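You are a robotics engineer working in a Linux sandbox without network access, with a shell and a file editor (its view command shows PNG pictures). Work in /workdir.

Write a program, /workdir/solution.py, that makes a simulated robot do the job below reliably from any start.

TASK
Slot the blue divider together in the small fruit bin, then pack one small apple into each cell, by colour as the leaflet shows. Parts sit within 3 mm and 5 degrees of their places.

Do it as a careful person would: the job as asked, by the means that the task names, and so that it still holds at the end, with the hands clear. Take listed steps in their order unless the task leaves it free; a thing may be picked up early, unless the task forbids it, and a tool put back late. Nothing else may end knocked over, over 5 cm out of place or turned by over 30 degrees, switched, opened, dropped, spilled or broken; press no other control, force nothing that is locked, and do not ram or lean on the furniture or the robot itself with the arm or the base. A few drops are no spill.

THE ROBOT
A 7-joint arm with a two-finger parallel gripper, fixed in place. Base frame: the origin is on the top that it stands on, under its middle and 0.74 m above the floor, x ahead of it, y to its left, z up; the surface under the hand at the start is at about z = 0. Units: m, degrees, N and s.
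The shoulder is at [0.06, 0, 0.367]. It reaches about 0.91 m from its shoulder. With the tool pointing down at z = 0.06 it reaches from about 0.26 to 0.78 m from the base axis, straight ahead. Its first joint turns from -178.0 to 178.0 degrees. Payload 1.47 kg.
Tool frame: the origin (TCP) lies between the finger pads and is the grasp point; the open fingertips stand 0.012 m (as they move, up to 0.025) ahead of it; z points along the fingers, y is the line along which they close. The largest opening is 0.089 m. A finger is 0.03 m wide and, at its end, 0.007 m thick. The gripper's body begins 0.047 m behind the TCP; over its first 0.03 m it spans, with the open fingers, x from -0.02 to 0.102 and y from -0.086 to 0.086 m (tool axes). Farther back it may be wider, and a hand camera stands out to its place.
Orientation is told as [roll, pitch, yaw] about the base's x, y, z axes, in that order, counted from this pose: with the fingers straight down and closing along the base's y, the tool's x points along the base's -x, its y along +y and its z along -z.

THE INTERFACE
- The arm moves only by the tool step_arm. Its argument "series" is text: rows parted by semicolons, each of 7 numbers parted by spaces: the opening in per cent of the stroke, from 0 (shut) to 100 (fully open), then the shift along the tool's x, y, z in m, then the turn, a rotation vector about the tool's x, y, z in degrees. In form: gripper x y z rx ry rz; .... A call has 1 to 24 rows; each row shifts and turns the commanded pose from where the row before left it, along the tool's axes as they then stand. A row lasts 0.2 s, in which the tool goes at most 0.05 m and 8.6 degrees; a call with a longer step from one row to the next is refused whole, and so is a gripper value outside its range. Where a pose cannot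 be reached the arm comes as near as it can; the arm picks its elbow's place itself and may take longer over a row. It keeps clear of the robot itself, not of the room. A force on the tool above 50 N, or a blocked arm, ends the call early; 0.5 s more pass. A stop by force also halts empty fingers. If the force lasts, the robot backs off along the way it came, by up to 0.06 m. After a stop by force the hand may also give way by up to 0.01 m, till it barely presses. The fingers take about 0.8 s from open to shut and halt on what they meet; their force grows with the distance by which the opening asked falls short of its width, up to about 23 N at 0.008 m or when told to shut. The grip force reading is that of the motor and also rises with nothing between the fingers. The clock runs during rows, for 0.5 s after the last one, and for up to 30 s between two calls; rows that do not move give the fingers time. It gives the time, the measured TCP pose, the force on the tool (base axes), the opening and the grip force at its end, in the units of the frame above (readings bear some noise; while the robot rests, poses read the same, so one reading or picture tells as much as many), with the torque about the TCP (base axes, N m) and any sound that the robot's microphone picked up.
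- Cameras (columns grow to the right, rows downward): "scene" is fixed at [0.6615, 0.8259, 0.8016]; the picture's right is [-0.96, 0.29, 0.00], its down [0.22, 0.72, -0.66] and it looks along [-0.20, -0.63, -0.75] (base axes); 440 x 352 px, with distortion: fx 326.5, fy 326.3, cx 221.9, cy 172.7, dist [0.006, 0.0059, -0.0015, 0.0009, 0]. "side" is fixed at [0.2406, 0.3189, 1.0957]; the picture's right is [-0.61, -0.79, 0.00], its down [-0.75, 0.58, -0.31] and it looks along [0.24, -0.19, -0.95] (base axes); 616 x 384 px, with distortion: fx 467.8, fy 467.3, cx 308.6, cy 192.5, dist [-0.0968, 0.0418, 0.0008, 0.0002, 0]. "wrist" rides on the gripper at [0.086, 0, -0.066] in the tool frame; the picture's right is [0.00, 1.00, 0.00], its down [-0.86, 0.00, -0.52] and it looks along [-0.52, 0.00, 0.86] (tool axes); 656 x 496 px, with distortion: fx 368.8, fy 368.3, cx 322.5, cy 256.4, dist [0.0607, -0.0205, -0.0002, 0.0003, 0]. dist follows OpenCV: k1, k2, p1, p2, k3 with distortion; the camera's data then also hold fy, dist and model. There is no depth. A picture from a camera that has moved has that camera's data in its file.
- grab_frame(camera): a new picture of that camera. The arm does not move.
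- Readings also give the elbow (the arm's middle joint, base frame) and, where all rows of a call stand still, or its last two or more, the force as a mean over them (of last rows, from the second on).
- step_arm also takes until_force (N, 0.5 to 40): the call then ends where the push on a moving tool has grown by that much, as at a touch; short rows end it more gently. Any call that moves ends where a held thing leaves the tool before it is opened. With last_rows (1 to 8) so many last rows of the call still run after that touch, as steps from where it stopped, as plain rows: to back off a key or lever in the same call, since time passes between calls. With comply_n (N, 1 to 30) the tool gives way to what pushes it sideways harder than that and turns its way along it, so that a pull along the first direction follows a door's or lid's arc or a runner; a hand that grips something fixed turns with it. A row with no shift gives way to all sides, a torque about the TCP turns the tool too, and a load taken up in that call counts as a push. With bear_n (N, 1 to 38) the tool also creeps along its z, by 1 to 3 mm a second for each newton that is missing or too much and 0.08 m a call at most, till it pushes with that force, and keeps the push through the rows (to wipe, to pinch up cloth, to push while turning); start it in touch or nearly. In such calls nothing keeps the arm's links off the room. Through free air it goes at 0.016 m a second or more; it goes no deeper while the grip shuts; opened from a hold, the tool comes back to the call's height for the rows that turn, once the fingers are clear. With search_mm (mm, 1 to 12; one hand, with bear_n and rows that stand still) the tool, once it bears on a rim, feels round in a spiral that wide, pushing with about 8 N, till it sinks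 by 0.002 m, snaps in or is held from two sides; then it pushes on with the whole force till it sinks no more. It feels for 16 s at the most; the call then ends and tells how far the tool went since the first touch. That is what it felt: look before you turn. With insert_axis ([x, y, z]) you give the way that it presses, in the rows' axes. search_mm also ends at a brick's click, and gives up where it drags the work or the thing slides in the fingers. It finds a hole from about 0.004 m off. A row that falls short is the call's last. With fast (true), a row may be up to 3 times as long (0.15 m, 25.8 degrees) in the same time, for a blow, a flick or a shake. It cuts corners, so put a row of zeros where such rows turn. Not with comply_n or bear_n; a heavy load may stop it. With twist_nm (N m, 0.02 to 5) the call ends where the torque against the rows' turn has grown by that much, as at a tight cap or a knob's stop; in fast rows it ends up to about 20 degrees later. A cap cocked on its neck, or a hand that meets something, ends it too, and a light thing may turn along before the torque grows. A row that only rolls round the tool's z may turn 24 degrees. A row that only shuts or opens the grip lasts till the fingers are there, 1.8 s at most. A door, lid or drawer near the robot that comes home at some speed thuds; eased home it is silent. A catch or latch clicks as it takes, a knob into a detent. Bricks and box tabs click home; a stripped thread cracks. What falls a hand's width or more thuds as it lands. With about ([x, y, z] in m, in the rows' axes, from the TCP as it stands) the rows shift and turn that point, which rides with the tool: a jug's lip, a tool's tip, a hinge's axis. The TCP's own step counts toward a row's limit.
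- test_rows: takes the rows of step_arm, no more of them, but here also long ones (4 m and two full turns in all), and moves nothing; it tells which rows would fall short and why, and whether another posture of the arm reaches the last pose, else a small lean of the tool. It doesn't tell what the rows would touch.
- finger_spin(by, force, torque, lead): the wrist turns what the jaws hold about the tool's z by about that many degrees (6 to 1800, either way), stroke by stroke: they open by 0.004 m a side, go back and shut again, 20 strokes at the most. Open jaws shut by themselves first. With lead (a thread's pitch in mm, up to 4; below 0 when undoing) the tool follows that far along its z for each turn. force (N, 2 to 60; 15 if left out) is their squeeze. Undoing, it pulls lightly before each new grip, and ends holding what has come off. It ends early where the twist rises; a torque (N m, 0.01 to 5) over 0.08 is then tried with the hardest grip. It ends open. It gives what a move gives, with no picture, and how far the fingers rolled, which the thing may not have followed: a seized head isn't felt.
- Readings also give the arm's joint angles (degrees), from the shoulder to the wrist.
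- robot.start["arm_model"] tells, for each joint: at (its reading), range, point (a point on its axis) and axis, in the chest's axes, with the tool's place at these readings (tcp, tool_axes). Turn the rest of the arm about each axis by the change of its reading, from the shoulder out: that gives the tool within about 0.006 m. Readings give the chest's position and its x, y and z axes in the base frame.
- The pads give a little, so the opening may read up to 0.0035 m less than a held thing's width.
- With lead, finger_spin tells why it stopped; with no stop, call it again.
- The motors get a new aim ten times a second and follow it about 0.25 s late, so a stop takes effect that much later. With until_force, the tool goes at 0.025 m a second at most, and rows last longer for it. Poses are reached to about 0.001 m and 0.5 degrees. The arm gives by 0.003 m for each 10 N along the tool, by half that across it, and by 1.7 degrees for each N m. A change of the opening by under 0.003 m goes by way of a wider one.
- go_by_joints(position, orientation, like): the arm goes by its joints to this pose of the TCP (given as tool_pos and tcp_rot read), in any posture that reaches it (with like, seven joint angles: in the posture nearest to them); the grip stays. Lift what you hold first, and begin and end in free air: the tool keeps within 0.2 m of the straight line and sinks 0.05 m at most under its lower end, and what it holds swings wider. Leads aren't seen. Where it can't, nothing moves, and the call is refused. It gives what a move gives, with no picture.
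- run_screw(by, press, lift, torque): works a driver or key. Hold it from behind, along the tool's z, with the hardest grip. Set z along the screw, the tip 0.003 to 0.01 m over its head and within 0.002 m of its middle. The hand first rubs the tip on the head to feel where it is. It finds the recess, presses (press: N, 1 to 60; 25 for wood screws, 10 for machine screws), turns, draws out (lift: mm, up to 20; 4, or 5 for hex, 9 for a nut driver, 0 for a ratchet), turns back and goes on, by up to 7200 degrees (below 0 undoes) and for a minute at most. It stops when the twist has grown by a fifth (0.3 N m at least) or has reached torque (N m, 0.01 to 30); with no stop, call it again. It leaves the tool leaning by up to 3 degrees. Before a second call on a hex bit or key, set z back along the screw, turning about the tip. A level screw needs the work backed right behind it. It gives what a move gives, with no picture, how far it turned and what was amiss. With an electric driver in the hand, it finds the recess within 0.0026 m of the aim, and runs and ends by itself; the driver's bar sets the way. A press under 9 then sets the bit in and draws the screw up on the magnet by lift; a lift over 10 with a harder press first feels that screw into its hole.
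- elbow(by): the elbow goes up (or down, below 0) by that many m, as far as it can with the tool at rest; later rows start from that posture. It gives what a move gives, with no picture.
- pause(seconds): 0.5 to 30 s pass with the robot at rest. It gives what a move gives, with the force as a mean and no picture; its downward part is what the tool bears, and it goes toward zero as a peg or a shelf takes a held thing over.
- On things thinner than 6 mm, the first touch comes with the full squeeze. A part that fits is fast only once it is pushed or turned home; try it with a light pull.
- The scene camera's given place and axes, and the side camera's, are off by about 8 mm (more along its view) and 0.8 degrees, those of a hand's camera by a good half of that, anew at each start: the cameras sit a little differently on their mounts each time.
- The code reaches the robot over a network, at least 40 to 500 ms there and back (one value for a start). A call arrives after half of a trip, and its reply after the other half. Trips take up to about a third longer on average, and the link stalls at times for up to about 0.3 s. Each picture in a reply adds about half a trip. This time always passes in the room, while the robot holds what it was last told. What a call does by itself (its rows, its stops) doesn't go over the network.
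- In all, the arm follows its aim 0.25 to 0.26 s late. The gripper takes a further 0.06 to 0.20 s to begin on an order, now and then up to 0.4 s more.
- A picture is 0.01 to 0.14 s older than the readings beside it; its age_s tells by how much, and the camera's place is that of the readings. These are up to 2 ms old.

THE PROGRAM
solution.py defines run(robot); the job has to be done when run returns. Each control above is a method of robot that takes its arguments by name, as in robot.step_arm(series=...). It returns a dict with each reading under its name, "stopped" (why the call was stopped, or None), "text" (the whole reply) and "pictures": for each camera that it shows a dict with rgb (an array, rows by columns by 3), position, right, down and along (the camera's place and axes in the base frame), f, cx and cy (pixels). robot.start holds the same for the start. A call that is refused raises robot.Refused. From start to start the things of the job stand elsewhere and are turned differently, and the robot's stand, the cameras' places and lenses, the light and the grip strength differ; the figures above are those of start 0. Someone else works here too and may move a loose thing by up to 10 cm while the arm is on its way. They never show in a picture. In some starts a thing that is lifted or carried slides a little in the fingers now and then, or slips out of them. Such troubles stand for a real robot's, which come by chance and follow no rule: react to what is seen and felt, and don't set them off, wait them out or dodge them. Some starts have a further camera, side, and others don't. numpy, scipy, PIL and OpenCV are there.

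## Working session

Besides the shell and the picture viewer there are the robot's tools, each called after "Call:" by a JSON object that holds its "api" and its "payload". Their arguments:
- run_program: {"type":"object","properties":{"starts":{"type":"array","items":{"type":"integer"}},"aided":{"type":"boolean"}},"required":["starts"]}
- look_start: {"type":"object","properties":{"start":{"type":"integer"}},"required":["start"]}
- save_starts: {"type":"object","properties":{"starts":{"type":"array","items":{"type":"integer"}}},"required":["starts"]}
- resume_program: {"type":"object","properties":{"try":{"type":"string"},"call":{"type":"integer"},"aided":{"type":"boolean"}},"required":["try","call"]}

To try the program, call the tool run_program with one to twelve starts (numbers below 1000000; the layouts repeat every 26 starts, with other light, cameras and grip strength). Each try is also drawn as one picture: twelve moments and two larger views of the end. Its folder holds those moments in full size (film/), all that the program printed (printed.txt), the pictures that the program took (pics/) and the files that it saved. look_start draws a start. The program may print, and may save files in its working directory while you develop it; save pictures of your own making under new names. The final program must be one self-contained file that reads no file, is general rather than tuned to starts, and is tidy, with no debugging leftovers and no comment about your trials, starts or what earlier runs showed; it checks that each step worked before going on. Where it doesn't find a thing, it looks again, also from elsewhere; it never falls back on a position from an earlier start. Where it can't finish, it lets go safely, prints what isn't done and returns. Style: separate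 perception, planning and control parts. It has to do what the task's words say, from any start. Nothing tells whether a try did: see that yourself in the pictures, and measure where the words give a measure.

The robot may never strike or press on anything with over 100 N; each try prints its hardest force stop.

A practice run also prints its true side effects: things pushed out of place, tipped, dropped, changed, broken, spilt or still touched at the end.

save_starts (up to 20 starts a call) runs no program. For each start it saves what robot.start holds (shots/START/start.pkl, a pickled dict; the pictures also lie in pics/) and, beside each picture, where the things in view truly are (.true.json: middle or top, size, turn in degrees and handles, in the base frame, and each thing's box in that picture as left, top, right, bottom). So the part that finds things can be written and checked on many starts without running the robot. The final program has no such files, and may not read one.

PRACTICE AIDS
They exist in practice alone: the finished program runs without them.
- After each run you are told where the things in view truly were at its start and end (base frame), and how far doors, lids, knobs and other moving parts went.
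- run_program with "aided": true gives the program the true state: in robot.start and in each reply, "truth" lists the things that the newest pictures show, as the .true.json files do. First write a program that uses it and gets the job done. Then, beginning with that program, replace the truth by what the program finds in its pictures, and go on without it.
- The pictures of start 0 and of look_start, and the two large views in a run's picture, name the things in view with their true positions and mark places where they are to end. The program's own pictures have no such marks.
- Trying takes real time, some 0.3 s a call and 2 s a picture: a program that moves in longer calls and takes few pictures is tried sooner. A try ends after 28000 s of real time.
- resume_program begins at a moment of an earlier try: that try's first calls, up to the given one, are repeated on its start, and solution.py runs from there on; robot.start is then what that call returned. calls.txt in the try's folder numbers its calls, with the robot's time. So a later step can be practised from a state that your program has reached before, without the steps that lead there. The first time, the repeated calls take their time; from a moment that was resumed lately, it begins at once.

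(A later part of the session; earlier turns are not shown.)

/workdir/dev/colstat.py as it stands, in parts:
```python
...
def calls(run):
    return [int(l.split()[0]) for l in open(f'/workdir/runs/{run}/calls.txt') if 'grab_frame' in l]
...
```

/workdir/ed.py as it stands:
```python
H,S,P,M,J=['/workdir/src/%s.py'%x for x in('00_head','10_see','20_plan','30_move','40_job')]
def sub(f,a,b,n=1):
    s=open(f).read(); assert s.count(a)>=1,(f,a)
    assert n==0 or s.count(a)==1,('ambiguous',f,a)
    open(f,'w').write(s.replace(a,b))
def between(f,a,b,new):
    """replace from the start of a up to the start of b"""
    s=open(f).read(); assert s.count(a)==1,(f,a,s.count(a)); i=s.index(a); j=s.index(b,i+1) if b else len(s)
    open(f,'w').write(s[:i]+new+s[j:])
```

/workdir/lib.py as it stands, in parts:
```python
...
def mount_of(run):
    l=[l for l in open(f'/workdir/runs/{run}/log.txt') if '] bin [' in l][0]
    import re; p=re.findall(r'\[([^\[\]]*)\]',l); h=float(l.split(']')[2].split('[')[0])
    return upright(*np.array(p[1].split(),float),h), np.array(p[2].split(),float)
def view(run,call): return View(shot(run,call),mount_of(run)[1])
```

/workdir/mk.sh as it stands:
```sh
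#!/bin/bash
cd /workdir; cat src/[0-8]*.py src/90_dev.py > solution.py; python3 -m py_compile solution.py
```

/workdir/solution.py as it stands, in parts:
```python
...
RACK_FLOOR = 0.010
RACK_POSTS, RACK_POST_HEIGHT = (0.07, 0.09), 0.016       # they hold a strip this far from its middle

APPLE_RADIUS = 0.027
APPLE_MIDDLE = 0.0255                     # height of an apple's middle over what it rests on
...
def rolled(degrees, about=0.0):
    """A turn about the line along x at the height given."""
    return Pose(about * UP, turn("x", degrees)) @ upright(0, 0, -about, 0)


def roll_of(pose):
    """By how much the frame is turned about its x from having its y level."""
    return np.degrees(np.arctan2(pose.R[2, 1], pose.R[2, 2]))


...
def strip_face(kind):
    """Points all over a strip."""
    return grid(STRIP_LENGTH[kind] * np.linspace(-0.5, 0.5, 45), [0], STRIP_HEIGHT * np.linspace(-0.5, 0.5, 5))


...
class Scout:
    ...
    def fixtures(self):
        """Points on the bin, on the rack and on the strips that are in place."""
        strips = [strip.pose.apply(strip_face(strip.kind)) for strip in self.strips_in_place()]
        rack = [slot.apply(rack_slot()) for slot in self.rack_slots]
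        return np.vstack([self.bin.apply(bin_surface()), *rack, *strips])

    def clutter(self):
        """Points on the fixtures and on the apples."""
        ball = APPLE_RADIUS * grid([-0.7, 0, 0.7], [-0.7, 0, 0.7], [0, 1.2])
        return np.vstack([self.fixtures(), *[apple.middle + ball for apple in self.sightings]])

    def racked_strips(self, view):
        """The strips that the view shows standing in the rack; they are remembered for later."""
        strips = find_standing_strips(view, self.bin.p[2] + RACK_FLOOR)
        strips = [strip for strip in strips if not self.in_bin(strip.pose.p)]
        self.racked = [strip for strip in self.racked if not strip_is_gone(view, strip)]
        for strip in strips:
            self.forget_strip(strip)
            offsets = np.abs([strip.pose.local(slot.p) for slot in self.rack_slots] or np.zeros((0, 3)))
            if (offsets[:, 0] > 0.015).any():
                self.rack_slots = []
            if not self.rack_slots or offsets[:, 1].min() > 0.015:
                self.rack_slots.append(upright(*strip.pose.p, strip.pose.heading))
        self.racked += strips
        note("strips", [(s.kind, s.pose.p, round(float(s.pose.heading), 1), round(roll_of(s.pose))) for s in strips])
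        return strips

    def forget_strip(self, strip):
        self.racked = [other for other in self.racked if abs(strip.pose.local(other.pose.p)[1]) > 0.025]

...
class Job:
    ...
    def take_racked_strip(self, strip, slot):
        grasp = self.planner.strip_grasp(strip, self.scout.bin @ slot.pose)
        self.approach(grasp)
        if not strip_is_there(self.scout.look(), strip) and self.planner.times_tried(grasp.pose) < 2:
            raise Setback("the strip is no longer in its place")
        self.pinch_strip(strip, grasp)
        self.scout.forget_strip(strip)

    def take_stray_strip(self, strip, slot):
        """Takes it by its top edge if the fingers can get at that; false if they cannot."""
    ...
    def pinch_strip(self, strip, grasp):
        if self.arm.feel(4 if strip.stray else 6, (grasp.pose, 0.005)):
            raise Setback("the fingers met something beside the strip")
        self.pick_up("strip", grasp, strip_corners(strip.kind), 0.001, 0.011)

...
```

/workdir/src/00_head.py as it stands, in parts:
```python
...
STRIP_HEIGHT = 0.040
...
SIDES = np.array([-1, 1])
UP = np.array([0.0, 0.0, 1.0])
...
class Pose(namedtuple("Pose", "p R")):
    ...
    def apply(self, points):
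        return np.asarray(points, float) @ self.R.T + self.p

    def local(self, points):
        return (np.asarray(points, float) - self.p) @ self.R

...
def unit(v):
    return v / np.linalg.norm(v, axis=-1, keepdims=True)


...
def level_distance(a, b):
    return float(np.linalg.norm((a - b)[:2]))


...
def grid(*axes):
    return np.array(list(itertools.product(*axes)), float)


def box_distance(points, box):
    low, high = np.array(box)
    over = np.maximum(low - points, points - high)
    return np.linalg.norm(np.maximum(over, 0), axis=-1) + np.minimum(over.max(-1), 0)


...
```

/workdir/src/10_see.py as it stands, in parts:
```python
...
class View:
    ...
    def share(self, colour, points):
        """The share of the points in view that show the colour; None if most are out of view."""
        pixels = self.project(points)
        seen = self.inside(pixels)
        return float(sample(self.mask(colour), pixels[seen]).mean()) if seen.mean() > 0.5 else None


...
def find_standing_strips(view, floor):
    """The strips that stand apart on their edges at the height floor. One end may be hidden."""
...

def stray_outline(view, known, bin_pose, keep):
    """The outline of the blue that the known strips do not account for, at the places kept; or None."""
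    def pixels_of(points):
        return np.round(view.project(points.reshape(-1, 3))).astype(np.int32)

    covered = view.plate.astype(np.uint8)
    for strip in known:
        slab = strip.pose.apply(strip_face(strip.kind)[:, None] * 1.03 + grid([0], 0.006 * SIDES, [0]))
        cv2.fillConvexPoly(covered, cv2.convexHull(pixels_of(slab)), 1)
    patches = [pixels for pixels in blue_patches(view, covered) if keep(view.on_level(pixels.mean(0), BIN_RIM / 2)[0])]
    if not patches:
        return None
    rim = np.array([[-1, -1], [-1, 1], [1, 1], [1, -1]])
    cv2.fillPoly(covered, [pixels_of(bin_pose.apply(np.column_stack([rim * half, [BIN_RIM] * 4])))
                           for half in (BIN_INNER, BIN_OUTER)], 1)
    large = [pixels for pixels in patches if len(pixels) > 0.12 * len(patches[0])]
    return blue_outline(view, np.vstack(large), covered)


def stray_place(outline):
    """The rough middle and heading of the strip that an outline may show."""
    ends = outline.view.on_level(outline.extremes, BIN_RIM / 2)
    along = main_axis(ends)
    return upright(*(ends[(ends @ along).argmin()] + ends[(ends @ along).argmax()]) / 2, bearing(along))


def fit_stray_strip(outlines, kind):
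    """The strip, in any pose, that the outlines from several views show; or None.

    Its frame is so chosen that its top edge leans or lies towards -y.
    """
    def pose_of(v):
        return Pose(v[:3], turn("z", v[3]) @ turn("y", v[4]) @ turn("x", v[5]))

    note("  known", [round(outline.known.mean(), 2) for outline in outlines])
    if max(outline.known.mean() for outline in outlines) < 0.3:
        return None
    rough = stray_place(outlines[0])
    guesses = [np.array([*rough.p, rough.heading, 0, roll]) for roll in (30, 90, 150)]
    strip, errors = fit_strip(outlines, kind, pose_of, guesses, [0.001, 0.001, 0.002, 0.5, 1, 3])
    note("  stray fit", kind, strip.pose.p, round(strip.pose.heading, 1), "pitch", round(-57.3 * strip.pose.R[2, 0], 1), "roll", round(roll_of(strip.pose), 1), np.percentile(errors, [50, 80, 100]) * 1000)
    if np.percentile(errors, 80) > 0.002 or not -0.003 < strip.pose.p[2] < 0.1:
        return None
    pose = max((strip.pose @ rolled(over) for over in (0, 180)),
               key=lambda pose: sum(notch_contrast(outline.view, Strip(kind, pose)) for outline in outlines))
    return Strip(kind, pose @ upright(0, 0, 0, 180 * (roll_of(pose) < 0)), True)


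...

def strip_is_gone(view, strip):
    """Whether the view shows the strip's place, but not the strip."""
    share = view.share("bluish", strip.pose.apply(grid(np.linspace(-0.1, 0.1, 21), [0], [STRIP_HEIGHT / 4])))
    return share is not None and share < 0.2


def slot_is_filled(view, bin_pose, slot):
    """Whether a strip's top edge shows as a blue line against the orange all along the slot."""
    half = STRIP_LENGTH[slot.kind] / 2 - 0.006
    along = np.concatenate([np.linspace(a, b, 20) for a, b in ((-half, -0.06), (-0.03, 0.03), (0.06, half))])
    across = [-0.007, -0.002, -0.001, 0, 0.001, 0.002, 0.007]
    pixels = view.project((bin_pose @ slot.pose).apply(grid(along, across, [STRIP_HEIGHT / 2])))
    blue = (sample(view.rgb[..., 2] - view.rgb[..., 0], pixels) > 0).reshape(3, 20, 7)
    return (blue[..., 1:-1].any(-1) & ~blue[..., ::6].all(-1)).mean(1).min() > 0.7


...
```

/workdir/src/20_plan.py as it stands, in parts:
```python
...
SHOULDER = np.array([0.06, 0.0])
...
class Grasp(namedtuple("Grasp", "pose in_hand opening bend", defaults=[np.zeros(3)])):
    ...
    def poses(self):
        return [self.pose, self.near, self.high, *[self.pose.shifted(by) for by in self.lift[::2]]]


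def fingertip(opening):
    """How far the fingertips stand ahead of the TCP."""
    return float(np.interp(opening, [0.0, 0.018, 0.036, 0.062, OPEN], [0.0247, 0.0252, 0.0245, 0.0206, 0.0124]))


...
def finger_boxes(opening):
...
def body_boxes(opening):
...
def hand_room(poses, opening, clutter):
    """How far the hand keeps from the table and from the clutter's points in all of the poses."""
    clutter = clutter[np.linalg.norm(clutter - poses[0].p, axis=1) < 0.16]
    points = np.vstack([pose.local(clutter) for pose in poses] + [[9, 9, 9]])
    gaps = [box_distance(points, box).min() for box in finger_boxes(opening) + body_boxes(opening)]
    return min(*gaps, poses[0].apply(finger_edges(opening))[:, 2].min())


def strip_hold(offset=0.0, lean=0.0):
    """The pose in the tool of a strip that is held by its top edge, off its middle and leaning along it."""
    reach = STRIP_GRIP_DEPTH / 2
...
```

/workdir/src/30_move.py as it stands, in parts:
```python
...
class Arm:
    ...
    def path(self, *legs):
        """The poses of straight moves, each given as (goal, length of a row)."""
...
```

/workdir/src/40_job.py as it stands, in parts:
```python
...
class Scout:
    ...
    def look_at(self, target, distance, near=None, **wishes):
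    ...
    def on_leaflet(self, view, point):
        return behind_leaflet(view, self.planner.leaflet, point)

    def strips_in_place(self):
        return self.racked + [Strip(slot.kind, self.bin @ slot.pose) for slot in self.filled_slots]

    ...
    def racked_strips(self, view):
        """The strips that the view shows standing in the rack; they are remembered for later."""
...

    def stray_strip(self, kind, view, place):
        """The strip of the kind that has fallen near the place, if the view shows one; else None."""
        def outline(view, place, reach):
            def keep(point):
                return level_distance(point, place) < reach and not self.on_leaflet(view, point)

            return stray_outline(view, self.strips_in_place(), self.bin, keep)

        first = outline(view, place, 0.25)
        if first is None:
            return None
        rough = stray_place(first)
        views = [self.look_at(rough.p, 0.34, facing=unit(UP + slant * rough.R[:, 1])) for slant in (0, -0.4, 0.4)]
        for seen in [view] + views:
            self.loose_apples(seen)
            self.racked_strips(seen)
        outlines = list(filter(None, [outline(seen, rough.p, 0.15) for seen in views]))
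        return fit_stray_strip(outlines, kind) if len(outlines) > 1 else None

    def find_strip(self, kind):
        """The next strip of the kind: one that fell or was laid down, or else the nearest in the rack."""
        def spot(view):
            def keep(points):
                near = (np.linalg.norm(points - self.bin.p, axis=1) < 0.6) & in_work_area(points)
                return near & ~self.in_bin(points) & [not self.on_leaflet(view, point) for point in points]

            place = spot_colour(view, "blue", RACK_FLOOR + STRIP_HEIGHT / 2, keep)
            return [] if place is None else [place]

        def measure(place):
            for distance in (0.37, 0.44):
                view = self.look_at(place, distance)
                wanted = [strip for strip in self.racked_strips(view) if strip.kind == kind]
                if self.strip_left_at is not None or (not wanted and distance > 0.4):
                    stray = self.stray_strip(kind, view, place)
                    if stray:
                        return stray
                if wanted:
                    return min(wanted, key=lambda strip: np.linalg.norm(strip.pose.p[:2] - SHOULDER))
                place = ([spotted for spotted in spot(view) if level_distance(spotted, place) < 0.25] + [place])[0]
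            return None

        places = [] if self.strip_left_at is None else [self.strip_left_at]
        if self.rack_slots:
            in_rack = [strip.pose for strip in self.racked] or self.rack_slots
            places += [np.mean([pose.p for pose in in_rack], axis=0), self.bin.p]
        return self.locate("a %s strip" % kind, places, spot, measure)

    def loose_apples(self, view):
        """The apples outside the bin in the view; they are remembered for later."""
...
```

```bash
cd /workdir && python3 - <<'E'
from ed import *
between(S,'def strip_is_gone(view, strip):','def slot_is_filled','''def strip_is_gone(view, strip):
    """Whether the view shows the strip's place, but not the strip, however it may lean."""
    shares = [view.share("bluish", strip.pose.apply(grid(np.linspace(-0.1, 0.1, 21), [aside], [STRIP_HEIGHT / 4])))
              for aside in np.linspace(-0.009, 0.009, 7)]
    return None not in shares and max(shares) < 0.2


''')
sub(S,'''def stray_outline(view, known, bin_pose, keep):
    """The outline of the blue that the known strips do not account for, at the places kept; or None."""''','''def stray_outline(view, known, slack, bin_pose, keep):
    """The outline of the blue at the places kept that is not within slack of the known strips; or None."""''')
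sub(S,'grid([0], 0.006 * SIDES, [0])','grid([0], slack * SIDES, [0])')
between(J,'    def stray_strip(self, kind, view, place):','    def find_strip','''    def stray_strip(self, kind, view, place):
        """The strip of the kind that has fallen near the place, if the view shows one; else None."""
        def outline(view, place, reach, slack):
            def keep(point):
                return level_distance(point, place) < reach and not self.on_leaflet(view, point)

            return stray_outline(view, self.strips_in_place(), slack, self.bin, keep)

        first = outline(view, place, 0.25, 0.006)
        if first is None:
            return None
        rough = stray_place(first)
        views = [self.look_at(rough.p, 0.34, facing=unit(UP + slant * rough.R[:, 1])) for slant in (0, -0.4, 0.4)]
        for seen in [view] + views:
            self.loose_apples(seen)
            self.racked_strips(seen)
        for slack in (0.006, 0.010, 0.014):
            strip = fit_stray_strip(list(filter(None, [outline(seen, rough.p, 0.15, slack) for seen in views])), kind)
            if strip:
                return strip
        return None

''')
sub(S,'if max(outline.known.mean() for outline in outlines) < 0.3:','if len(outlines) < 2 or max(outline.known.mean() for outline in outlines) < 0.3:')
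sub(P,'''    """How far the hand keeps from the table and from the clutter's points in all of the poses."""
    clutter = clutter[np.linalg.norm(clutter - poses[0].p, axis=1) < 0.16]
    points = np.vstack([pose.local(clutter) for pose in poses] + [[9, 9, 9]])
    gaps = [box_distance(points, box).min() for box in finger_boxes(opening) + body_boxes(opening)]
''','''    """How far the hand keeps from the table and from the clutter's points in all of the poses.

    The space between the fingers counts as a part of the hand.
    """
    clutter = clutter[np.linalg.norm(clutter - poses[0].p, axis=1) < 0.16]
    points = np.vstack([pose.local(clutter) for pose in poses] + [[9, 9, 9]])
    between = ((-0.015, -opening / 2, -0.047), (0.015, opening / 2, fingertip(opening) - 0.008))
    gaps = [box_distance(points, box).min() for box in finger_boxes(opening) + body_boxes(opening) + [between]]
''')
E
grep -E "\] strips|truth" runs/043_start182137/log.txt | head -3 | cut -c1-300; grep -A0 -E "stray fit" runs/043_start182137/log.txt | cut -c1-150 | head -5; cat runs/043_start182137/printed.txt | tail -30 | cut -c1-200
cat > /tmp/d6.py <<'E'
import sys,re,os; sys.path.insert(0,'/workdir')
from lib import *
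run='043_start182137'
B,_=mount_of(run)
known=[s for s in find_standing_strips(view(run,31),0.01)]
print([(s.kind,s.pose.p) for s in known])
known=sorted(known,key=lambda s:np.linalg.norm(s.pose.p[:2]-SHOULDER)); known.remove([s for s in known if s.kind=='long'][0]) if 0 else None
l=[i for i,s in enumerate(known) if s.kind=='long'][0]; known=known[:l]+known[l+1:]
g=[int(l.split()[0]) for l in open(f'/workdir/runs/{run}/calls.txt') if 'grab_frame' in l]
cs=[c for c in g if 54<c<=62]; print(cs)
V=[view(run,c) for c in cs]
print([[strip_is_gone(v,s) for s in known] for v in V])
for slack in (0.006,0.010,0.014):
    O=list(filter(None,[stray_outline(v,known,slack,B,lambda p:level_distance(p,known[0].pose.p)<0.2) for v in V]))
    print(slack,fit_stray_strip(O,'long'))
E
python3 /tmp/d6.py
```

```text
[29 42s] strips [('long', array([-0.0277,  0.3547,  0.0301]), 63.1, 0), ('short', array([0.1172, 0.2812, 0.0301]), 63.0, 0), ('long', array([0.0689, 0.3053, 0.0301]), 63.0, 0), ('short', array([0.0201, 0.3304, 0.0301]), 63.1, 1)]
[37 55s]   truth in hand [-0.0009  0.0004  0.0207] tilt 0
[39 60s]   truth in hand [-0.002   0.0001  0.0204] tilt 0
[62 90s]   stray fit long [0.1106 0.3131 0.0924] 56.7 pitch 29.9 roll -77.0 [ 0.1395  2.6963 73.6328]
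--
[109 164s]   stray fit long [0.0772 0.3035 0.0508] -138.4 pitch 1.3 roll 85.2 [ 1.8756 31.0328 74.0248]
--
[121 181s]   stray fit long [0.0765 0.3017 0.0511] -138.2 pitch 2.9 roll -96.4 [ 1.8985 31.5684 75.837 ]
Looking again, because the arm stopped: dropped on purpose.
Stopped, because a long strip was not found. Not done: the divider, packing the apples.
[('long', array([-0.0277,  0.3547,  0.03  ])), ('short', array([0.1172, 0.2812, 0.03  ])), ('long', array([0.0689, 0.3053, 0.03  ])), ('short', array([0.0201, 0.3304, 0.03  ]))]
[56, 59, 62]
[[False, False, False], [False, False, False], [False, False, False]]
  known [np.float64(0.35), np.float64(0.08), np.float64(0.32)]
  stray fit long [0.0803 0.3138 0.0252] 44.7 pitch 0.2 roll 88.7 [  0.2319  24.3488 129.5434]
0.006 None
  known [np.float64(0.24), np.float64(0.39), np.float64(0.17)]
  stray fit long [0.0803 0.3138 0.0251] 44.7 pitch 0.1 roll 88.9 [0.     0.2815 4.532 ]
0.01 Strip(kind='long', pose=Pose(p=array([0.0803, 0.3138, 0.0251]), R=array([[-0.7106, -0.0124, -0.7035],
       [-0.7036,  0.0145,  0.7105],
       [ 0.0014,  0.9998, -0.019 ]])), stray=True)
  known [np.float64(0.24), np.float64(0.39), np.float64(0.17)]
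  stray fit long [0.0803 0.3138 0.0251] 44.7 pitch 0.0 roll 88.7 [0.     0.2527 0.9322]
0.014 Strip(kind='long', pose=Pose(p=array([0.0803, 0.3138, 0.0251]), R=array([[-0.7106, -0.0162, -0.7034],
       [-0.7036,  0.0165,  0.7104],
       [ 0.0001,  0.9997, -0.0231]])), stray=True)
```

```bash
cd /workdir && python3 - <<'E'
from ed import *
between(J,'    def clutter(self):','    def racked_strips','''    def clutter(self):
        """Points on the fixtures, on the racked strips however they may have come to lean, and on the apples."""
        leaning = [(strip.pose @ rolled(lean - roll_of(strip.pose), -0.005)).apply(strip_face(strip.kind))
                   for strip in self.racked for lean in RACK_PLAY * SIDES]
        ball = APPLE_RADIUS * grid([-0.7, 0, 0.7], [-0.7, 0, 0.7], [0, 1.2])
        return np.vstack([self.fixtures(), *leaning, *[apple.middle + ball for apple in self.sightings]])

''')
sub(H,'''APPLE_RADIUS = 0.027''','''APPLE_RADIUS = 0.027''')
sub(H,'''# they hold a strip this far from its middle
''','''# they hold a strip this far from its middle
RACK_PLAY = 11                            # how far it can lean between them
''')
E
./mk.sh && (echo "DROPS = (0, 1)"; cat dev/rackdrop.py) >> solution.py && python3 -c "import ast;ast.parse(open('solution.py').read())"
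```

```text
(no output)
```

Call:
{"api": "run_program", "payload": {"starts": [182029,182062,182097,182106,182137,182156], "aided": true}}

```text
start 182029: the program ran to its end; ended at 658 s after 360 calls; force stops 0; side effects: none; picture: runs/044_start182029/film.png
truly, at the start (base frame, m): small fruit bin middle [0.383, -0.275, 0.028], turned 179.0 degrees; long divider strip middle [0.757, -0.124, 0.03], turned -68.0 degrees; short divider strip middle [0.707, -0.144, 0.03], turned -68.0 degrees; long divider strip middle [0.657, -0.164, 0.03], turned -68.0 degrees; short divider strip middle [0.607, -0.185, 0.03], turned -68.0 degrees; small apple middle [0.112, -0.209, 0.03], turned 6.0 degrees; small apple middle [0.032, -0.219, 0.029], turned 73.0 degrees; small apple middle [-0.047, -0.228, 0.029], turned 140.0 degrees; small apple middle [0.121, -0.288, 0.029], turned -153.0 degrees; small apple middle [0.042, -0.297, 0.03], turned -86.0 degrees; small apple middle [-0.039, -0.306, 0.029], turned -19.0 degrees; small apple middle [0.129, -0.368, 0.03], turned 48.0 degrees; small apple middle [0.05, -0.378, 0.029], turned 115.0 degrees; small apple middle [-0.029, -0.386, 0.03], turned -178.0 degrees; packing leaflet middle [0.331, -0.564, 0.133], turned -179.0 degrees; apple tray middle [0.041, -0.297, 0.007], turned -174.0 degrees
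truly, at the end (base frame, m): small fruit bin middle [0.381, -0.281, 0.028], turned 180.0 degrees; long divider strip middle [0.38, -0.32, 0.025], turned 0.0 degrees; short divider strip middle [0.336, -0.28, 0.025], turned -90.0 degrees; long divider strip middle [0.381, -0.242, 0.025], turned 0.0 degrees; short divider strip middle [0.424, -0.281, 0.025], turned -90.0 degrees; small apple middle [0.112, -0.209, 0.03], turned 6.0 degrees; small apple middle [0.032, -0.219, 0.029], turned 73.0 degrees; small apple middle [-0.047, -0.228, 0.029], turned 140.0 degrees; small apple middle [0.121, -0.288, 0.029], turned -153.0 degrees; small apple middle [0.042, -0.297, 0.03], turned -86.0 degrees; small apple middle [-0.039, -0.306, 0.029], turned -19.0 degrees; small apple middle [0.129, -0.368, 0.03], turned 48.0 degrees; small apple middle [0.05, -0.378, 0.029], turned 115.0 degrees; small apple middle [-0.029, -0.386, 0.03], turned -178.0 degrees; packing leaflet middle [0.331, -0.564, 0.133], turned -179.0 degrees; apple tray middle [0.041, -0.297, 0.007], turned -174.0 degrees
Looking again, because the arm stopped: dropped on purpose.
Looking again, because the arm stopped: dropped on purpose.
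The divider is in and the apples are packed.

start 182062: the program ran to its end; ended at 701 s after 346 calls; force stops 0; side effects: none; picture: runs/044_start182062/film.png
truly, at the start (base frame, m): small fruit bin middle [0.378, 0.049, 0.028], turned 131.0 degrees; long divider strip middle [0.651, 0.3, 0.03], turned -28.0 degrees; short divider strip middle [0.625, 0.253, 0.03], turned -28.0 degrees; long divider strip middle [0.6, 0.205, 0.03], turned -28.0 degrees; short divider strip middle [0.574, 0.158, 0.03], turned -28.0 degrees; small apple middle [0.225, -0.086, 0.03], turned 47.0 degrees; small apple middle [0.17, -0.145, 0.029], turned 114.0 degrees; small apple middle [0.116, -0.202, 0.029], turned -179.0 degrees; small apple middle [0.284, -0.14, 0.029], turned -112.0 degrees; small apple middle [0.228, -0.198, 0.03], turned -45.0 degrees; small apple middle [0.172, -0.257, 0.029], turned 22.0 degrees; small apple middle [0.459, -0.246, 0.026], turned -26.0 degrees; small apple middle [0.287, -0.255, 0.029], turned 156.0 degrees; small apple middle [0.232, -0.312, 0.03], turned -137.0 degrees; strip rack middle [0.613, 0.229, 0.012], turned -118.0 degrees; packing leaflet middle [0.707, -0.105, 0.133], turned -125.0 degrees
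truly, at the end (base frame, m): small fruit bin middle [0.376, 0.044, 0.028], turned 131.0 degrees; long divider strip middle [0.405, 0.069, 0.025], turned -49.0 degrees; short divider strip middle [0.404, 0.01, 0.025], turned 41.0 degrees; long divider strip middle [0.346, 0.019, 0.025], turned -49.0 degrees; short divider strip middle [0.347, 0.077, 0.025], turned 40.0 degrees; small apple middle [0.225, -0.086, 0.03], turned 47.0 degrees; small apple middle [0.17, -0.145, 0.029], turned 114.0 degrees; small apple middle [0.116, -0.202, 0.029], turned -179.0 degrees; small apple middle [0.284, -0.14, 0.029], turned -112.0 degrees; small apple middle [0.228, -0.198, 0.03], turned -45.0 degrees; small apple middle [0.172, -0.257, 0.029], turned 22.0 degrees; small apple middle [0.459, -0.246, 0.026], turned -26.0 degrees; small apple middle [0.287, -0.255, 0.029], turned 156.0 degrees; small apple middle [0.232, -0.312, 0.03], turned -137.0 degrees; apple tray middle [0.228, -0.199, 0.007], turned -133.0 degrees; packing leaflet middle [0.707, -0.105, 0.133], turned -125.0 degrees
Looking again, because the arm stopped: dropped on purpose.
Looking again, because the arm stopped: dropped on purpose.
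The divider is in and the apples are packed.

start 182097: the program ran to its end; ended at 523 s after 354 calls; force stops 0; side effects: none; picture: runs/044_start182097/film.png
truly, at the start (base frame, m): small fruit bin middle [0.415, -0.317, 0.028], turned 169.0 degrees; long divider strip middle [0.825, -0.245, 0.03], turned -106.0 degrees; short divider strip middle [0.773, -0.23, 0.03], turned -106.0 degrees; long divider strip middle [0.722, -0.216, 0.03], turned -106.0 degrees; short divider strip middle [0.67, -0.201, 0.03], turned -106.0 degrees; small apple middle [0.186, -0.284, 0.03], turned -1.0 degrees; small apple middle [0.105, -0.283, 0.029], turned 66.0 degrees; small apple middle [0.026, -0.282, 0.029], turned 133.0 degrees; small apple middle [0.185, -0.364, 0.029], turned -160.0 degrees; small apple middle [0.105, -0.362, 0.03], turned -93.0 degrees; small apple middle [0.024, -0.36, 0.029], turned -26.0 degrees; small apple middle [0.182, -0.444, 0.03], turned 41.0 degrees; small apple middle [0.103, -0.444, 0.029], turned 108.0 degrees; small apple middle [0.023, -0.441, 0.03], turned 175.0 degrees; apple tray middle [0.105, -0.363, 0.007], turned 179.0 degrees
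truly, at the end (base frame, m): small fruit bin middle [0.415, -0.317, 0.028], turned 169.0 degrees; long divider strip middle [0.809, -0.24, 0.019], turned -106.0 degrees; short divider strip middle [0.783, -0.233, 0.03], turned -106.0 degrees; long divider strip middle [0.423, -0.279, 0.025], turned 169.0 degrees; short divider strip middle [0.679, -0.204, 0.03], turned -106.0 degrees; small apple middle [0.186, -0.284, 0.03], turned -1.0 degrees; small apple middle [0.105, -0.283, 0.029], turned 66.0 degrees; small apple middle [0.026, -0.282, 0.029], turned 133.0 degrees; small apple middle [0.185, -0.364, 0.029], turned -160.0 degrees; small apple middle [0.105, -0.362, 0.03], turned -93.0 degrees; small apple middle [0.024, -0.36, 0.029], turned -26.0 degrees; small apple middle [0.182, -0.444, 0.03], turned 41.0 degrees; small apple middle [0.103, -0.444, 0.029], turned 108.0 degrees; small apple middle [0.023, -0.441, 0.03], turned 175.0 degrees
Looking again, because the arm stopped: dropped on purpose.
Looking again, because the arm stopped: dropped on purpose.
Stopped, because a long strip was not found. Not done: the divider, packing the apples.

start 182106: the program ran to its end; ended at 618 s after 370 calls; force stops 0; side effects: none; picture: runs/044_start182106/film.png
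truly, at the start (base frame, m): small fruit bin middle [0.325, -0.169, 0.028], turned 95.0 degrees; long divider strip middle [0.312, 0.222, 0.03], turned 31.0 degrees; short divider strip middle [0.339, 0.175, 0.03], turned 31.0 degrees; long divider strip middle [0.367, 0.129, 0.03], turned 31.0 degrees; short divider strip middle [0.394, 0.082, 0.03], turned 31.0 degrees; small apple middle [0.223, -0.392, 0.03], turned 84.0 degrees; small apple middle [0.216, -0.472, 0.029], turned 151.0 degrees; small apple middle [0.208, -0.55, 0.029], turned -142.0 degrees; small apple middle [0.303, -0.399, 0.029], turned -75.0 degrees; small apple middle [0.295, -0.479, 0.03], turned -8.0 degrees; small apple middle [0.286, -0.559, 0.029], turned 59.0 degrees; small apple middle [0.529, -0.433, 0.026], turned -27.0 degrees; small apple middle [0.375, -0.488, 0.029], turned -167.0 degrees; small apple middle [0.366, -0.567, 0.03], turned -100.0 degrees; packing leaflet middle [0.61, -0.123, 0.133], turned -90.0 degrees
truly, at the end (base frame, m): small fruit bin middle [0.325, -0.169, 0.028], turned 95.0 degrees; long divider strip middle [0.364, -0.166, 0.025], turned -85.0 degrees; short divider strip middle [0.321, -0.125, 0.025], turned 5.0 degrees; long divider strip middle [0.286, -0.172, 0.025], turned -85.0 degrees; short divider strip middle [0.328, -0.213, 0.025], turned 5.0 degrees; small apple middle [0.223, -0.392, 0.03], turned 84.0 degrees; small apple middle [0.216, -0.472, 0.029], turned 151.0 degrees; small apple middle [0.208, -0.55, 0.029], turned -142.0 degrees; small apple middle [0.303, -0.399, 0.029], turned -75.0 degrees; small apple middle [0.295, -0.479, 0.03], turned -8.0 degrees; small apple middle [0.286, -0.559, 0.029], turned 59.0 degrees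; small apple middle [0.529, -0.433, 0.026], turned -27.0 degrees; small apple middle [0.375, -0.488, 0.029], turned -167.0 degrees; small apple middle [0.366, -0.567, 0.03], turned -100.0 degrees; packing leaflet middle [0.61, -0.123, 0.133], turned -90.0 degrees; apple tray middle [0.295, -0.479, 0.007], turned -96.0 degrees
Looking again, because the arm stopped: dropped on purpose.
Looking again, because the arm stopped: dropped on purpose.
The divider is in and the apples are packed.

start 182137: the program ran to its end; ended at 292 s after 202 calls; force stops 0; side effects: none; picture: runs/044_start182137/film.png
truly, at the start (base frame, m): small fruit bin middle [0.362, 0.278, 0.028], turned -178.0 degrees; long divider strip middle [-0.027, 0.355, 0.03], turned 63.0 degrees; short divider strip middle [0.021, 0.33, 0.03], turned 63.0 degrees; long divider strip middle [0.069, 0.306, 0.03], turned 63.0 degrees; short divider strip middle [0.117, 0.281, 0.03], turned 63.0 degrees; small apple middle [0.581, 0.186, 0.03], turned -179.0 degrees; small apple middle [0.661, 0.188, 0.029], turned -112.0 degrees; small apple middle [0.74, 0.19, 0.029], turned -45.0 degrees; small apple middle [0.579, 0.267, 0.029], turned 22.0 degrees; small apple middle [0.659, 0.267, 0.03], turned 89.0 degrees; small apple middle [0.74, 0.268, 0.029], turned 156.0 degrees; small apple middle [0.579, 0.347, 0.03], turned -137.0 degrees; small apple middle [0.659, 0.349, 0.029], turned -70.0 degrees; small apple middle [0.738, 0.349, 0.03], turned -3.0 degrees; strip rack middle [0.045, 0.318, 0.012], turned -27.0 degrees; packing leaflet middle [0.365, 0.607, 0.133], turned -1.0 degrees
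truly, at the end (base frame, m): small fruit bin middle [0.362, 0.278, 0.028], turned -178.0 degrees; long divider strip middle [0.363, 0.239, 0.025], turned 2.0 degrees; short divider strip middle [0.03, 0.325, 0.03], turned 60.0 degrees; long divider strip middle [0.088, 0.31, 0.026], turned 44.0 degrees; short divider strip middle [0.128, 0.269, 0.03], turned 60.0 degrees; small apple middle [0.581, 0.186, 0.03], turned -179.0 degrees; small apple middle [0.661, 0.188, 0.029], turned -112.0 degrees; small apple middle [0.74, 0.19, 0.029], turned -45.0 degrees; small apple middle [0.579, 0.267, 0.029], turned 22.0 degrees; small apple middle [0.659, 0.267, 0.03], turned 89.0 degrees; small apple middle [0.74, 0.268, 0.029], turned 156.0 degrees; small apple middle [0.579, 0.347, 0.03], turned -137.0 degrees; small apple middle [0.659, 0.349, 0.029], turned -70.0 degrees; small apple middle [0.738, 0.349, 0.03], turned -3.0 degrees; packing leaflet middle [0.365, 0.607, 0.133], turned -1.0 degrees; strip rack middle [0.056, 0.311, 0.012], turned -30.0 degrees
Looking again, because the arm stopped: dropped on purpose.
Stopped, because a long strip was not found. Not done: the divider, packing the apples.

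start 182156: the program ran to its end; ended at 616 s after 362 calls; force stops 0; side effects: none; picture: runs/044_start182156/film.png
truly, at the start (base frame, m): small fruit bin middle [0.56, 0.144, 0.028], turned -45.0 degrees; long divider strip middle [0.739, 0.461, 0.03], turned -53.0 degrees; short divider strip middle [0.696, 0.428, 0.03], turned -53.0 degrees; long divider strip middle [0.653, 0.395, 0.03], turned -53.0 degrees; short divider strip middle [0.61, 0.363, 0.03], turned -53.0 degrees; small apple middle [0.25, -0.051, 0.03], turned 71.0 degrees; small apple middle [0.226, -0.128, 0.029], turned 138.0 degrees; small apple middle [0.201, -0.203, 0.029], turned -155.0 degrees; small apple middle [0.327, -0.076, 0.029], turned -88.0 degrees; small apple middle [0.301, -0.152, 0.03], turned -21.0 degrees; small apple middle [0.275, -0.229, 0.029], turned 46.0 degrees; small apple middle [0.402, -0.103, 0.03], turned 113.0 degrees; small apple middle [0.378, -0.179, 0.029], turned -180.0 degrees; small apple middle [0.352, -0.254, 0.03], turned -113.0 degrees; apple tray middle [0.301, -0.153, 0.007], turned -109.0 degrees; packing leaflet middle [0.696, -0.165, 0.133], turned -137.0 degrees
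truly, at the end (base frame, m): small fruit bin middle [0.56, 0.144, 0.028], turned -45.0 degrees; long divider strip middle [0.727, 0.453, 0.019], turned -53.0 degrees; short divider strip middle [0.704, 0.434, 0.03], turned -53.0 degrees; long divider strip middle [0.589, 0.171, 0.025], turned -45.0 degrees; short divider strip middle [0.62, 0.371, 0.03], turned -53.0 degrees; small apple middle [0.25, -0.051, 0.03], turned 71.0 degrees; small apple middle [0.226, -0.128, 0.029], turned 138.0 degrees; small apple middle [0.201, -0.203, 0.029], turned -155.0 degrees; small apple middle [0.327, -0.076, 0.029], turned -88.0 degrees; small apple middle [0.301, -0.152, 0.03], turned -21.0 degrees; small apple middle [0.275, -0.229, 0.029], turned 46.0 degrees; small apple middle [0.402, -0.103, 0.03], turned 113.0 degrees; small apple middle [0.378, -0.179, 0.029], turned -180.0 degrees; small apple middle [0.352, -0.254, 0.03], turned -113.0 degrees
Looking again, because the arm stopped: dropped on purpose.
Looking again, because the arm stopped: dropped on purpose.
Stopped, because a long strip was not found. Not done: the divider, packing the apples.
```

```bash
cd /workdir && for s in 182097 182156 182137; do echo == $s; grep -E "stray fit|known|SETBACK|DROP|gripped|laid|touched|width|THREAD|DRAG|inserted|on rim" runs/044_start$s/log.txt | sed 's/np.float64//g' | cut -c1-150 | head -24; done;  for s in 182029 182062 182106; do echo == $s; grep -E "SETBACK|DROP|laid|touched|width|THREAD|DRAG|inserted|on rim" runs/044_start$s/log.txt | cut -c1-110; done
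```

```text
== 182097
[34 52s] gripped strip 0.0028 [ 0.3199  0.     19.5586] polar [-18.0598   0.6956   0.0503  87.8899   0.       0.    ]
[45 68s] !! DROP
[45 68s] SETBACK the arm stopped: dropped on purpose
[57 83s]   known [(0.44), (0.38), (0.47)]
[57 83s]   stray fit long [ 0.7506 -0.2243  0.0258] 73.9 pitch 0.0 roll 88.7 [0.0161 0.2807 0.9342]
[64 106s] !! DRAG [-0.3635  1.1637  8.0617  0.1    -0.0651 -0.3673] [0.0111 0.0384 0.    ]
[78 130s]   known [(0.65), (0.62), (0.65)]
[78 130s]   stray fit long [ 0.7574 -0.1968  0.0195] 74.1 pitch 0.1 roll 65.8 [0.1033 0.3047 0.7772]
[84 147s] gripped strip 0.0381 [-111.4599    0.       10.6187] polar [ -7.0382   0.7325   0.029  -81.1386  -0.887   -4.9221]
[92 162s] laid [ 0.0883  0.5661 -3.4732 -0.1999 -0.1084  0.0899] 0.0381
[105 179s]   known [(0.9), (0.9), (0.92)]
[105 179s]   stray fit long [ 0.5183 -0.2608  0.0577] -55.2 pitch 0.1 roll 89.5 [0.2289 0.4242 1.042 ]
[110 190s] gripped strip 0.0037 [ 0.0132  0.     20.7928] polar [-30.9439   0.5218   0.0811  24.3388  49.6679 -22.3716]
[118 203s] on rim [  0.1949  -0.0925 -11.657   -0.1      0.      -0.0104]
[139 237s] inserted [-0.1651  0.3881  1.143  -0.1     0.0001 -0.1104]
[157 268s] gripped strip 0.0047 [-0.1582  0.     23.0001] polar [-17.7672   0.7947   0.0486  88.1495   0.7104 -21.9885]
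[166 282s] !! DROP
[166 282s] SETBACK the arm stopped: dropped on purpose
[177 294s]   known [(0.0), (0.0), (0.0)]
[177 294s]   known [(0.0), (0.0), (0.0)]
[177 294s]   known [(0.0), (0.0), (0.0)]
[185 304s]   known [(0.0), (0.0), (0.0)]
[185 304s]   known [(0.0), (0.0), (0.0)]
[185 304s]   known [(0.0), (0.0), (0.0)]
== 182156
[35 61s] gripped strip 0.0029 [-0.7449  0.     20.31  ] polar [33.7075  0.7125  0.0507 86.4315  0.      0.    ]
[44 77s] !! DROP
[44 77s] SETBACK the arm stopped: dropped on purpose
[56 94s]   known [(0.47), (0.42), (0.51)]
[56 94s]   stray fit long [0.6289 0.378  0.0261] 127.1 pitch -0.0 roll 89.3 [0.0256 0.2647 0.9146]
[60 115s] !! DRAG [-0.4781 -0.8223  2.3637 -0.1    -0.1     0.0135] [ 0.0241 -0.0319  0.    ]
[73 138s]   known [(0.69), (0.65), (0.71)]
[73 138s]   stray fit long [0.6498 0.3549 0.0259] -52.8 pitch 0.1 roll 89.2 [0.1735 0.4069 0.9271]
[79 158s] gripped strip 0.0399 [-110.3721   -0.       16.4638] polar [22.0782  0.7089  0.0414 74.8689  0.1115  0.0301]
[89 174s] laid [ 0.488   0.5529 -6.8488 -0.1    -0.0001  0.0601] 0.0399
[103 195s]   known [(0.62), (0.65), (0.62)]
[103 195s]   stray fit long [0.5505 0.2622 0.0578] -179.9 pitch 0.1 roll 89.6 [0.0826 0.2928 0.7875]
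[108 208s] gripped strip 0.0031 [-0.2809  0.     21.5941] polar [ 26.8826   0.55     0.0811  26.764   49.4174 -25.0176]
[118 225s] on rim [ -0.2976  -0.0265 -10.915   -0.0994   0.2003  -0.3364]
[138 263s] inserted [ 0.4561 -0.1384  1.185  -0.1002 -0.1999 -0.1367]
[154 297s] gripped strip 0.0059 [ 0.1476  0.     20.7101] polar [ 34.1158   0.8099   0.0482  86.8059   1.4487 -25.9596]
[164 313s] !! DROP
[164 313s] SETBACK the arm stopped: dropped on purpose
[176 329s]   known [(0.0), (0.0), (0.0)]
[176 329s]   known [(0.0), (0.0), (0.0)]
[176 329s]   known [(0.0), (0.0), (0.0)]
[184 340s]   known [(0.0), (0.0), (0.0)]
[184 340s]   known [(0.0), (0.0), (0.0)]
[184 340s]   known [(0.0), (0.0), (0.0)]
== 182137
[36 56s] gripped strip 0.0028 [-0.8329  0.     21.0439] polar [88.4707  0.3045  0.0508 25.3957  0.      0.    ]
[47 74s] !! DROP
[47 74s] SETBACK the arm stopped: dropped on purpose
[61 92s]   known [(0.39), (0.35), (0.28)]
[61 92s]   stray fit long [0.1021 0.2945 0.0648] 48.0 pitch 14.7 roll 42.7 [ 0.0477  6.0049 29.8141]
[61 92s]   known [(0.19), (0.26), (0.01)]
[61 92s]   known [(0.0), (0.0), (0.0)]
[67 104s] gripped strip 0.003 [-0.3926  0.     20.6038] polar [101.9445   0.3582   0.0501  42.073    0.       0.    ]
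[85 135s] inserted [ 0.3689 -0.3297  0.66   -0.0001 -0.1    -0.0612]
[106 164s]   known [(0.44), (0.39), (0.44)]
[106 164s]   stray fit long [0.0879 0.3106 0.0258] -136.3 pitch 0.1 roll 90.0 [ 0.0758  4.6137 59.9293]
[106 164s]   known [(0.28), (0.39), (0.44)]
[106 164s]   stray fit long [0.0878 0.3106 0.0257] -136.3 pitch 0.2 roll 90.2 [ 0.0731  4.6151 59.3796]
[106 164s]   known [(0.26), (0.25), (0.35)]
[106 164s]   stray fit long [0.0878 0.3105 0.0258] -136.3 pitch 0.2 roll 90.3 [ 0.0283  3.69   58.1073]
[117 178s]   known [(0.43), (0.4), (0.28)]
[117 178s]   stray fit long [0.0881 0.3108 0.0256] -136.3 pitch 0.0 roll 90.3 [ 0.0826  3.0817 61.9246]
[117 178s]   known [(0.28), (0.38), (0.11)]
[117 178s]   stray fit long [0.0881 0.3108 0.0256] -136.3 pitch 0.1 roll 90.5 [ 0.0096  3.0518 61.9149]
[117 178s]   known [(0.25), (0.24), (0.04)]
[129 193s]   known [(0.44), (0.24), (0.39)]
[129 193s]   stray fit long [0.0878 0.3104 0.0261] 43.7 pitch -0.2 roll 88.7 [ 0.0368  4.165  64.0069]
[129 193s]   known [(0.44), (0.18), (0.38)]
[129 193s]   stray fit long [0.0878 0.3104 0.0261] 43.7 pitch -0.3 roll 88.4 [ 0.0353  4.184  64.0008]
== 182029
[44 74s] !! DROP
[44 74s] SETBACK the arm stopped: dropped on purpose
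[61 111s] !! DRAG [-0.171  -0.7557  5.6884  0.001  -0.3     0.3671] [-0.0154  0.0369  0.    ]
[90 169s] laid [-0.0237  1.5301 -4.2618  0.2998 -0.1005 -0.1787] 0.0374
[120 219s] on rim [  0.0525  -0.1544 -13.1348  -0.4006   0.1988   0.333 ]
[142 257s] inserted [ 0.3825 -0.1982  1.4652  0.      0.      0.0323]
[170 305s] !! DROP
[170 305s] SETBACK the arm stopped: dropped on purpose
[188 345s] !! DRAG [ 0.2805 -0.0493 -0.0418  0.0999  0.3     0.0445] [-0.0156  0.0368  0.    ]
[218 404s] laid [-0.8563 -0.0361 -2.7823 -0.1002 -0.0998 -0.1979] 0.0357
[248 455s] on rim [ -1.1946  -0.7122 -15.941    0.1     -0.      -0.0369]
[278 510s] inserted [-0.2538  0.4297  0.959  -0.1     0.0001 -0.1369]
[314 575s] inserted [-0.0495 -0.325   0.0003  0.0001  0.2    -0.0517]
[350 641s] inserted [-0.4409 -0.0843 -0.0843  0.2004 -0.2998  0.1345]
== 182062
[46 84s] !! DROP
[46 84s] SETBACK the arm stopped: dropped on purpose
[63 127s] !! DRAG [ 0.4066 -0.3941  0.4508  0.1    -0.     -0.0406] [-0.0352  0.019   0.    ]
[89 183s] laid [ 0.0365  0.0141 -7.1063 -0.2001 -0.1999 -0.0662] 0.0372
[120 241s] on rim [ -0.6856   0.324  -11.0189  -0.1     -0.0001   0.1472]
[141 281s] inserted [ 0.3745 -0.865   0.9811  0.      0.     -0.0528]
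[168 335s] !! DROP
[168 335s] SETBACK the arm stopped: dropped on purpose
[186 373s] !! DRAG [ 0.1322  0.044   0.3873  0.1001 -0.0999  0.1247] [ 0.0352 -0.019   0.    ]
[204 416s] touched [-0.4928 -0.2977 -2.7813 -0.0992  0.0994  0.3547]
[217 439s] laid [-0.5227 -1.0509 -0.5388  0.0002 -0.0606  0.2319] 0.0032
[246 496s] on rim [ -0.1214   0.3658 -12.8085  -0.1999  -0.2001   0.0475]
[265 534s] inserted [ 0.4345 -0.446   1.4915  0.3    -0.0001 -0.0522]
[299 604s] inserted [-0.1064 -0.1834  0.2005  0.1001 -0.0999  0.076 ]
[337 681s] inserted [-0.3174  0.1474  0.1232  0.1    -0.     -0.0007]
== 182106
[44 66s] !! DROP
[44 66s] SETBACK the arm stopped: dropped on purpose
[63 102s] !! DRAG [ 1.0909 -1.5914  2.6785 -0.3     0.2     0.0157] [0.0345 0.0203 0.    ]
[92 154s] laid [ 0.0959  0.7134 -6.1601 -0.1    -0.0001  0.113 ] 0.0399
[120 198s] on rim [ -0.6878  -0.0201 -10.2784   0.1     -0.1      0.0172]
[147 242s] inserted [ 0.1012 -0.062   1.1216 -0.3    -0.      0.0171]
[176 290s] !! DROP
[176 290s] SETBACK the arm stopped: dropped on purpose
[198 330s] !! DRAG [-0.7077 -0.0665  0.2093  0.2    -0.1001 -0.0402] [0.0344 0.0205 0.    ]
[229 386s] laid [ 0.241   0.124  -7.3839 -0.1001 -0.0999 -0.1368] 0.0374
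[258 431s] on rim [  0.3556   0.2167 -16.7006   0.1999   0.1001   0.0589]
[278 464s] inserted [-0.4121  0.1233  1.4994  0.4    -0.1001 -0.0406]
[317 530s] inserted [-0.2798 -0.5164  0.      0.     -0.1     0.0065]
[359 600s] inserted [ 0.1313 -0.2833 -0.0871  0.0003 -0.3     0.1071]
```

```bash
cd /workdir && python3 - <<'E'
from ed import *
sub(J,'''        self.pinch_strip(strip, grasp)
        self.scout.forget_strip(strip)
''','''        self.scout.forget_strip(strip)
        self.pinch_strip(strip, grasp)
''')
E
./mk.sh && echo "CENTRED = 0.0011" >> solution.py; cat dev/score.py | head -30
```

```text
"""stdin lines: start | bin x y yaw | strips x y z yaw ... | apples x y z ..."""
import sys; sys.path.insert(0,'/workdir')
from lib import *
for l in sys.stdin:
    if not l.strip(): continue
    n,b,s,a=l.split('|'); b=np.array(b.split(),float); s=np.array(s.split(),float).reshape(-1,3); a=np.array(a.split(),float).reshape(-1,2)
    best=None
    for dy in np.linspace(-0.5,0.5,11):
        B=upright(b[0],b[1],0,b[2]+dy)
        se=[1000*min(level_distance(B.local([*p[:2],0]),t.pose.p) for t in SLOTS) for p in s]
        ye=[abs((p[2]-b[2]+45)%90-45) for p in s]
        ae=[1000*min(level_distance(B.local([*p,0]),cell_middle(c)) for c in CELLS) for p in a]
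        cs={cell_at(B.local([*p,0])) for p in a}
        if abs(dy)<1e-6: print(n,'strips',np.round(se,1),'yaw',max(ye),'cells',len(cs),'apples',np.round(ae,1))
```

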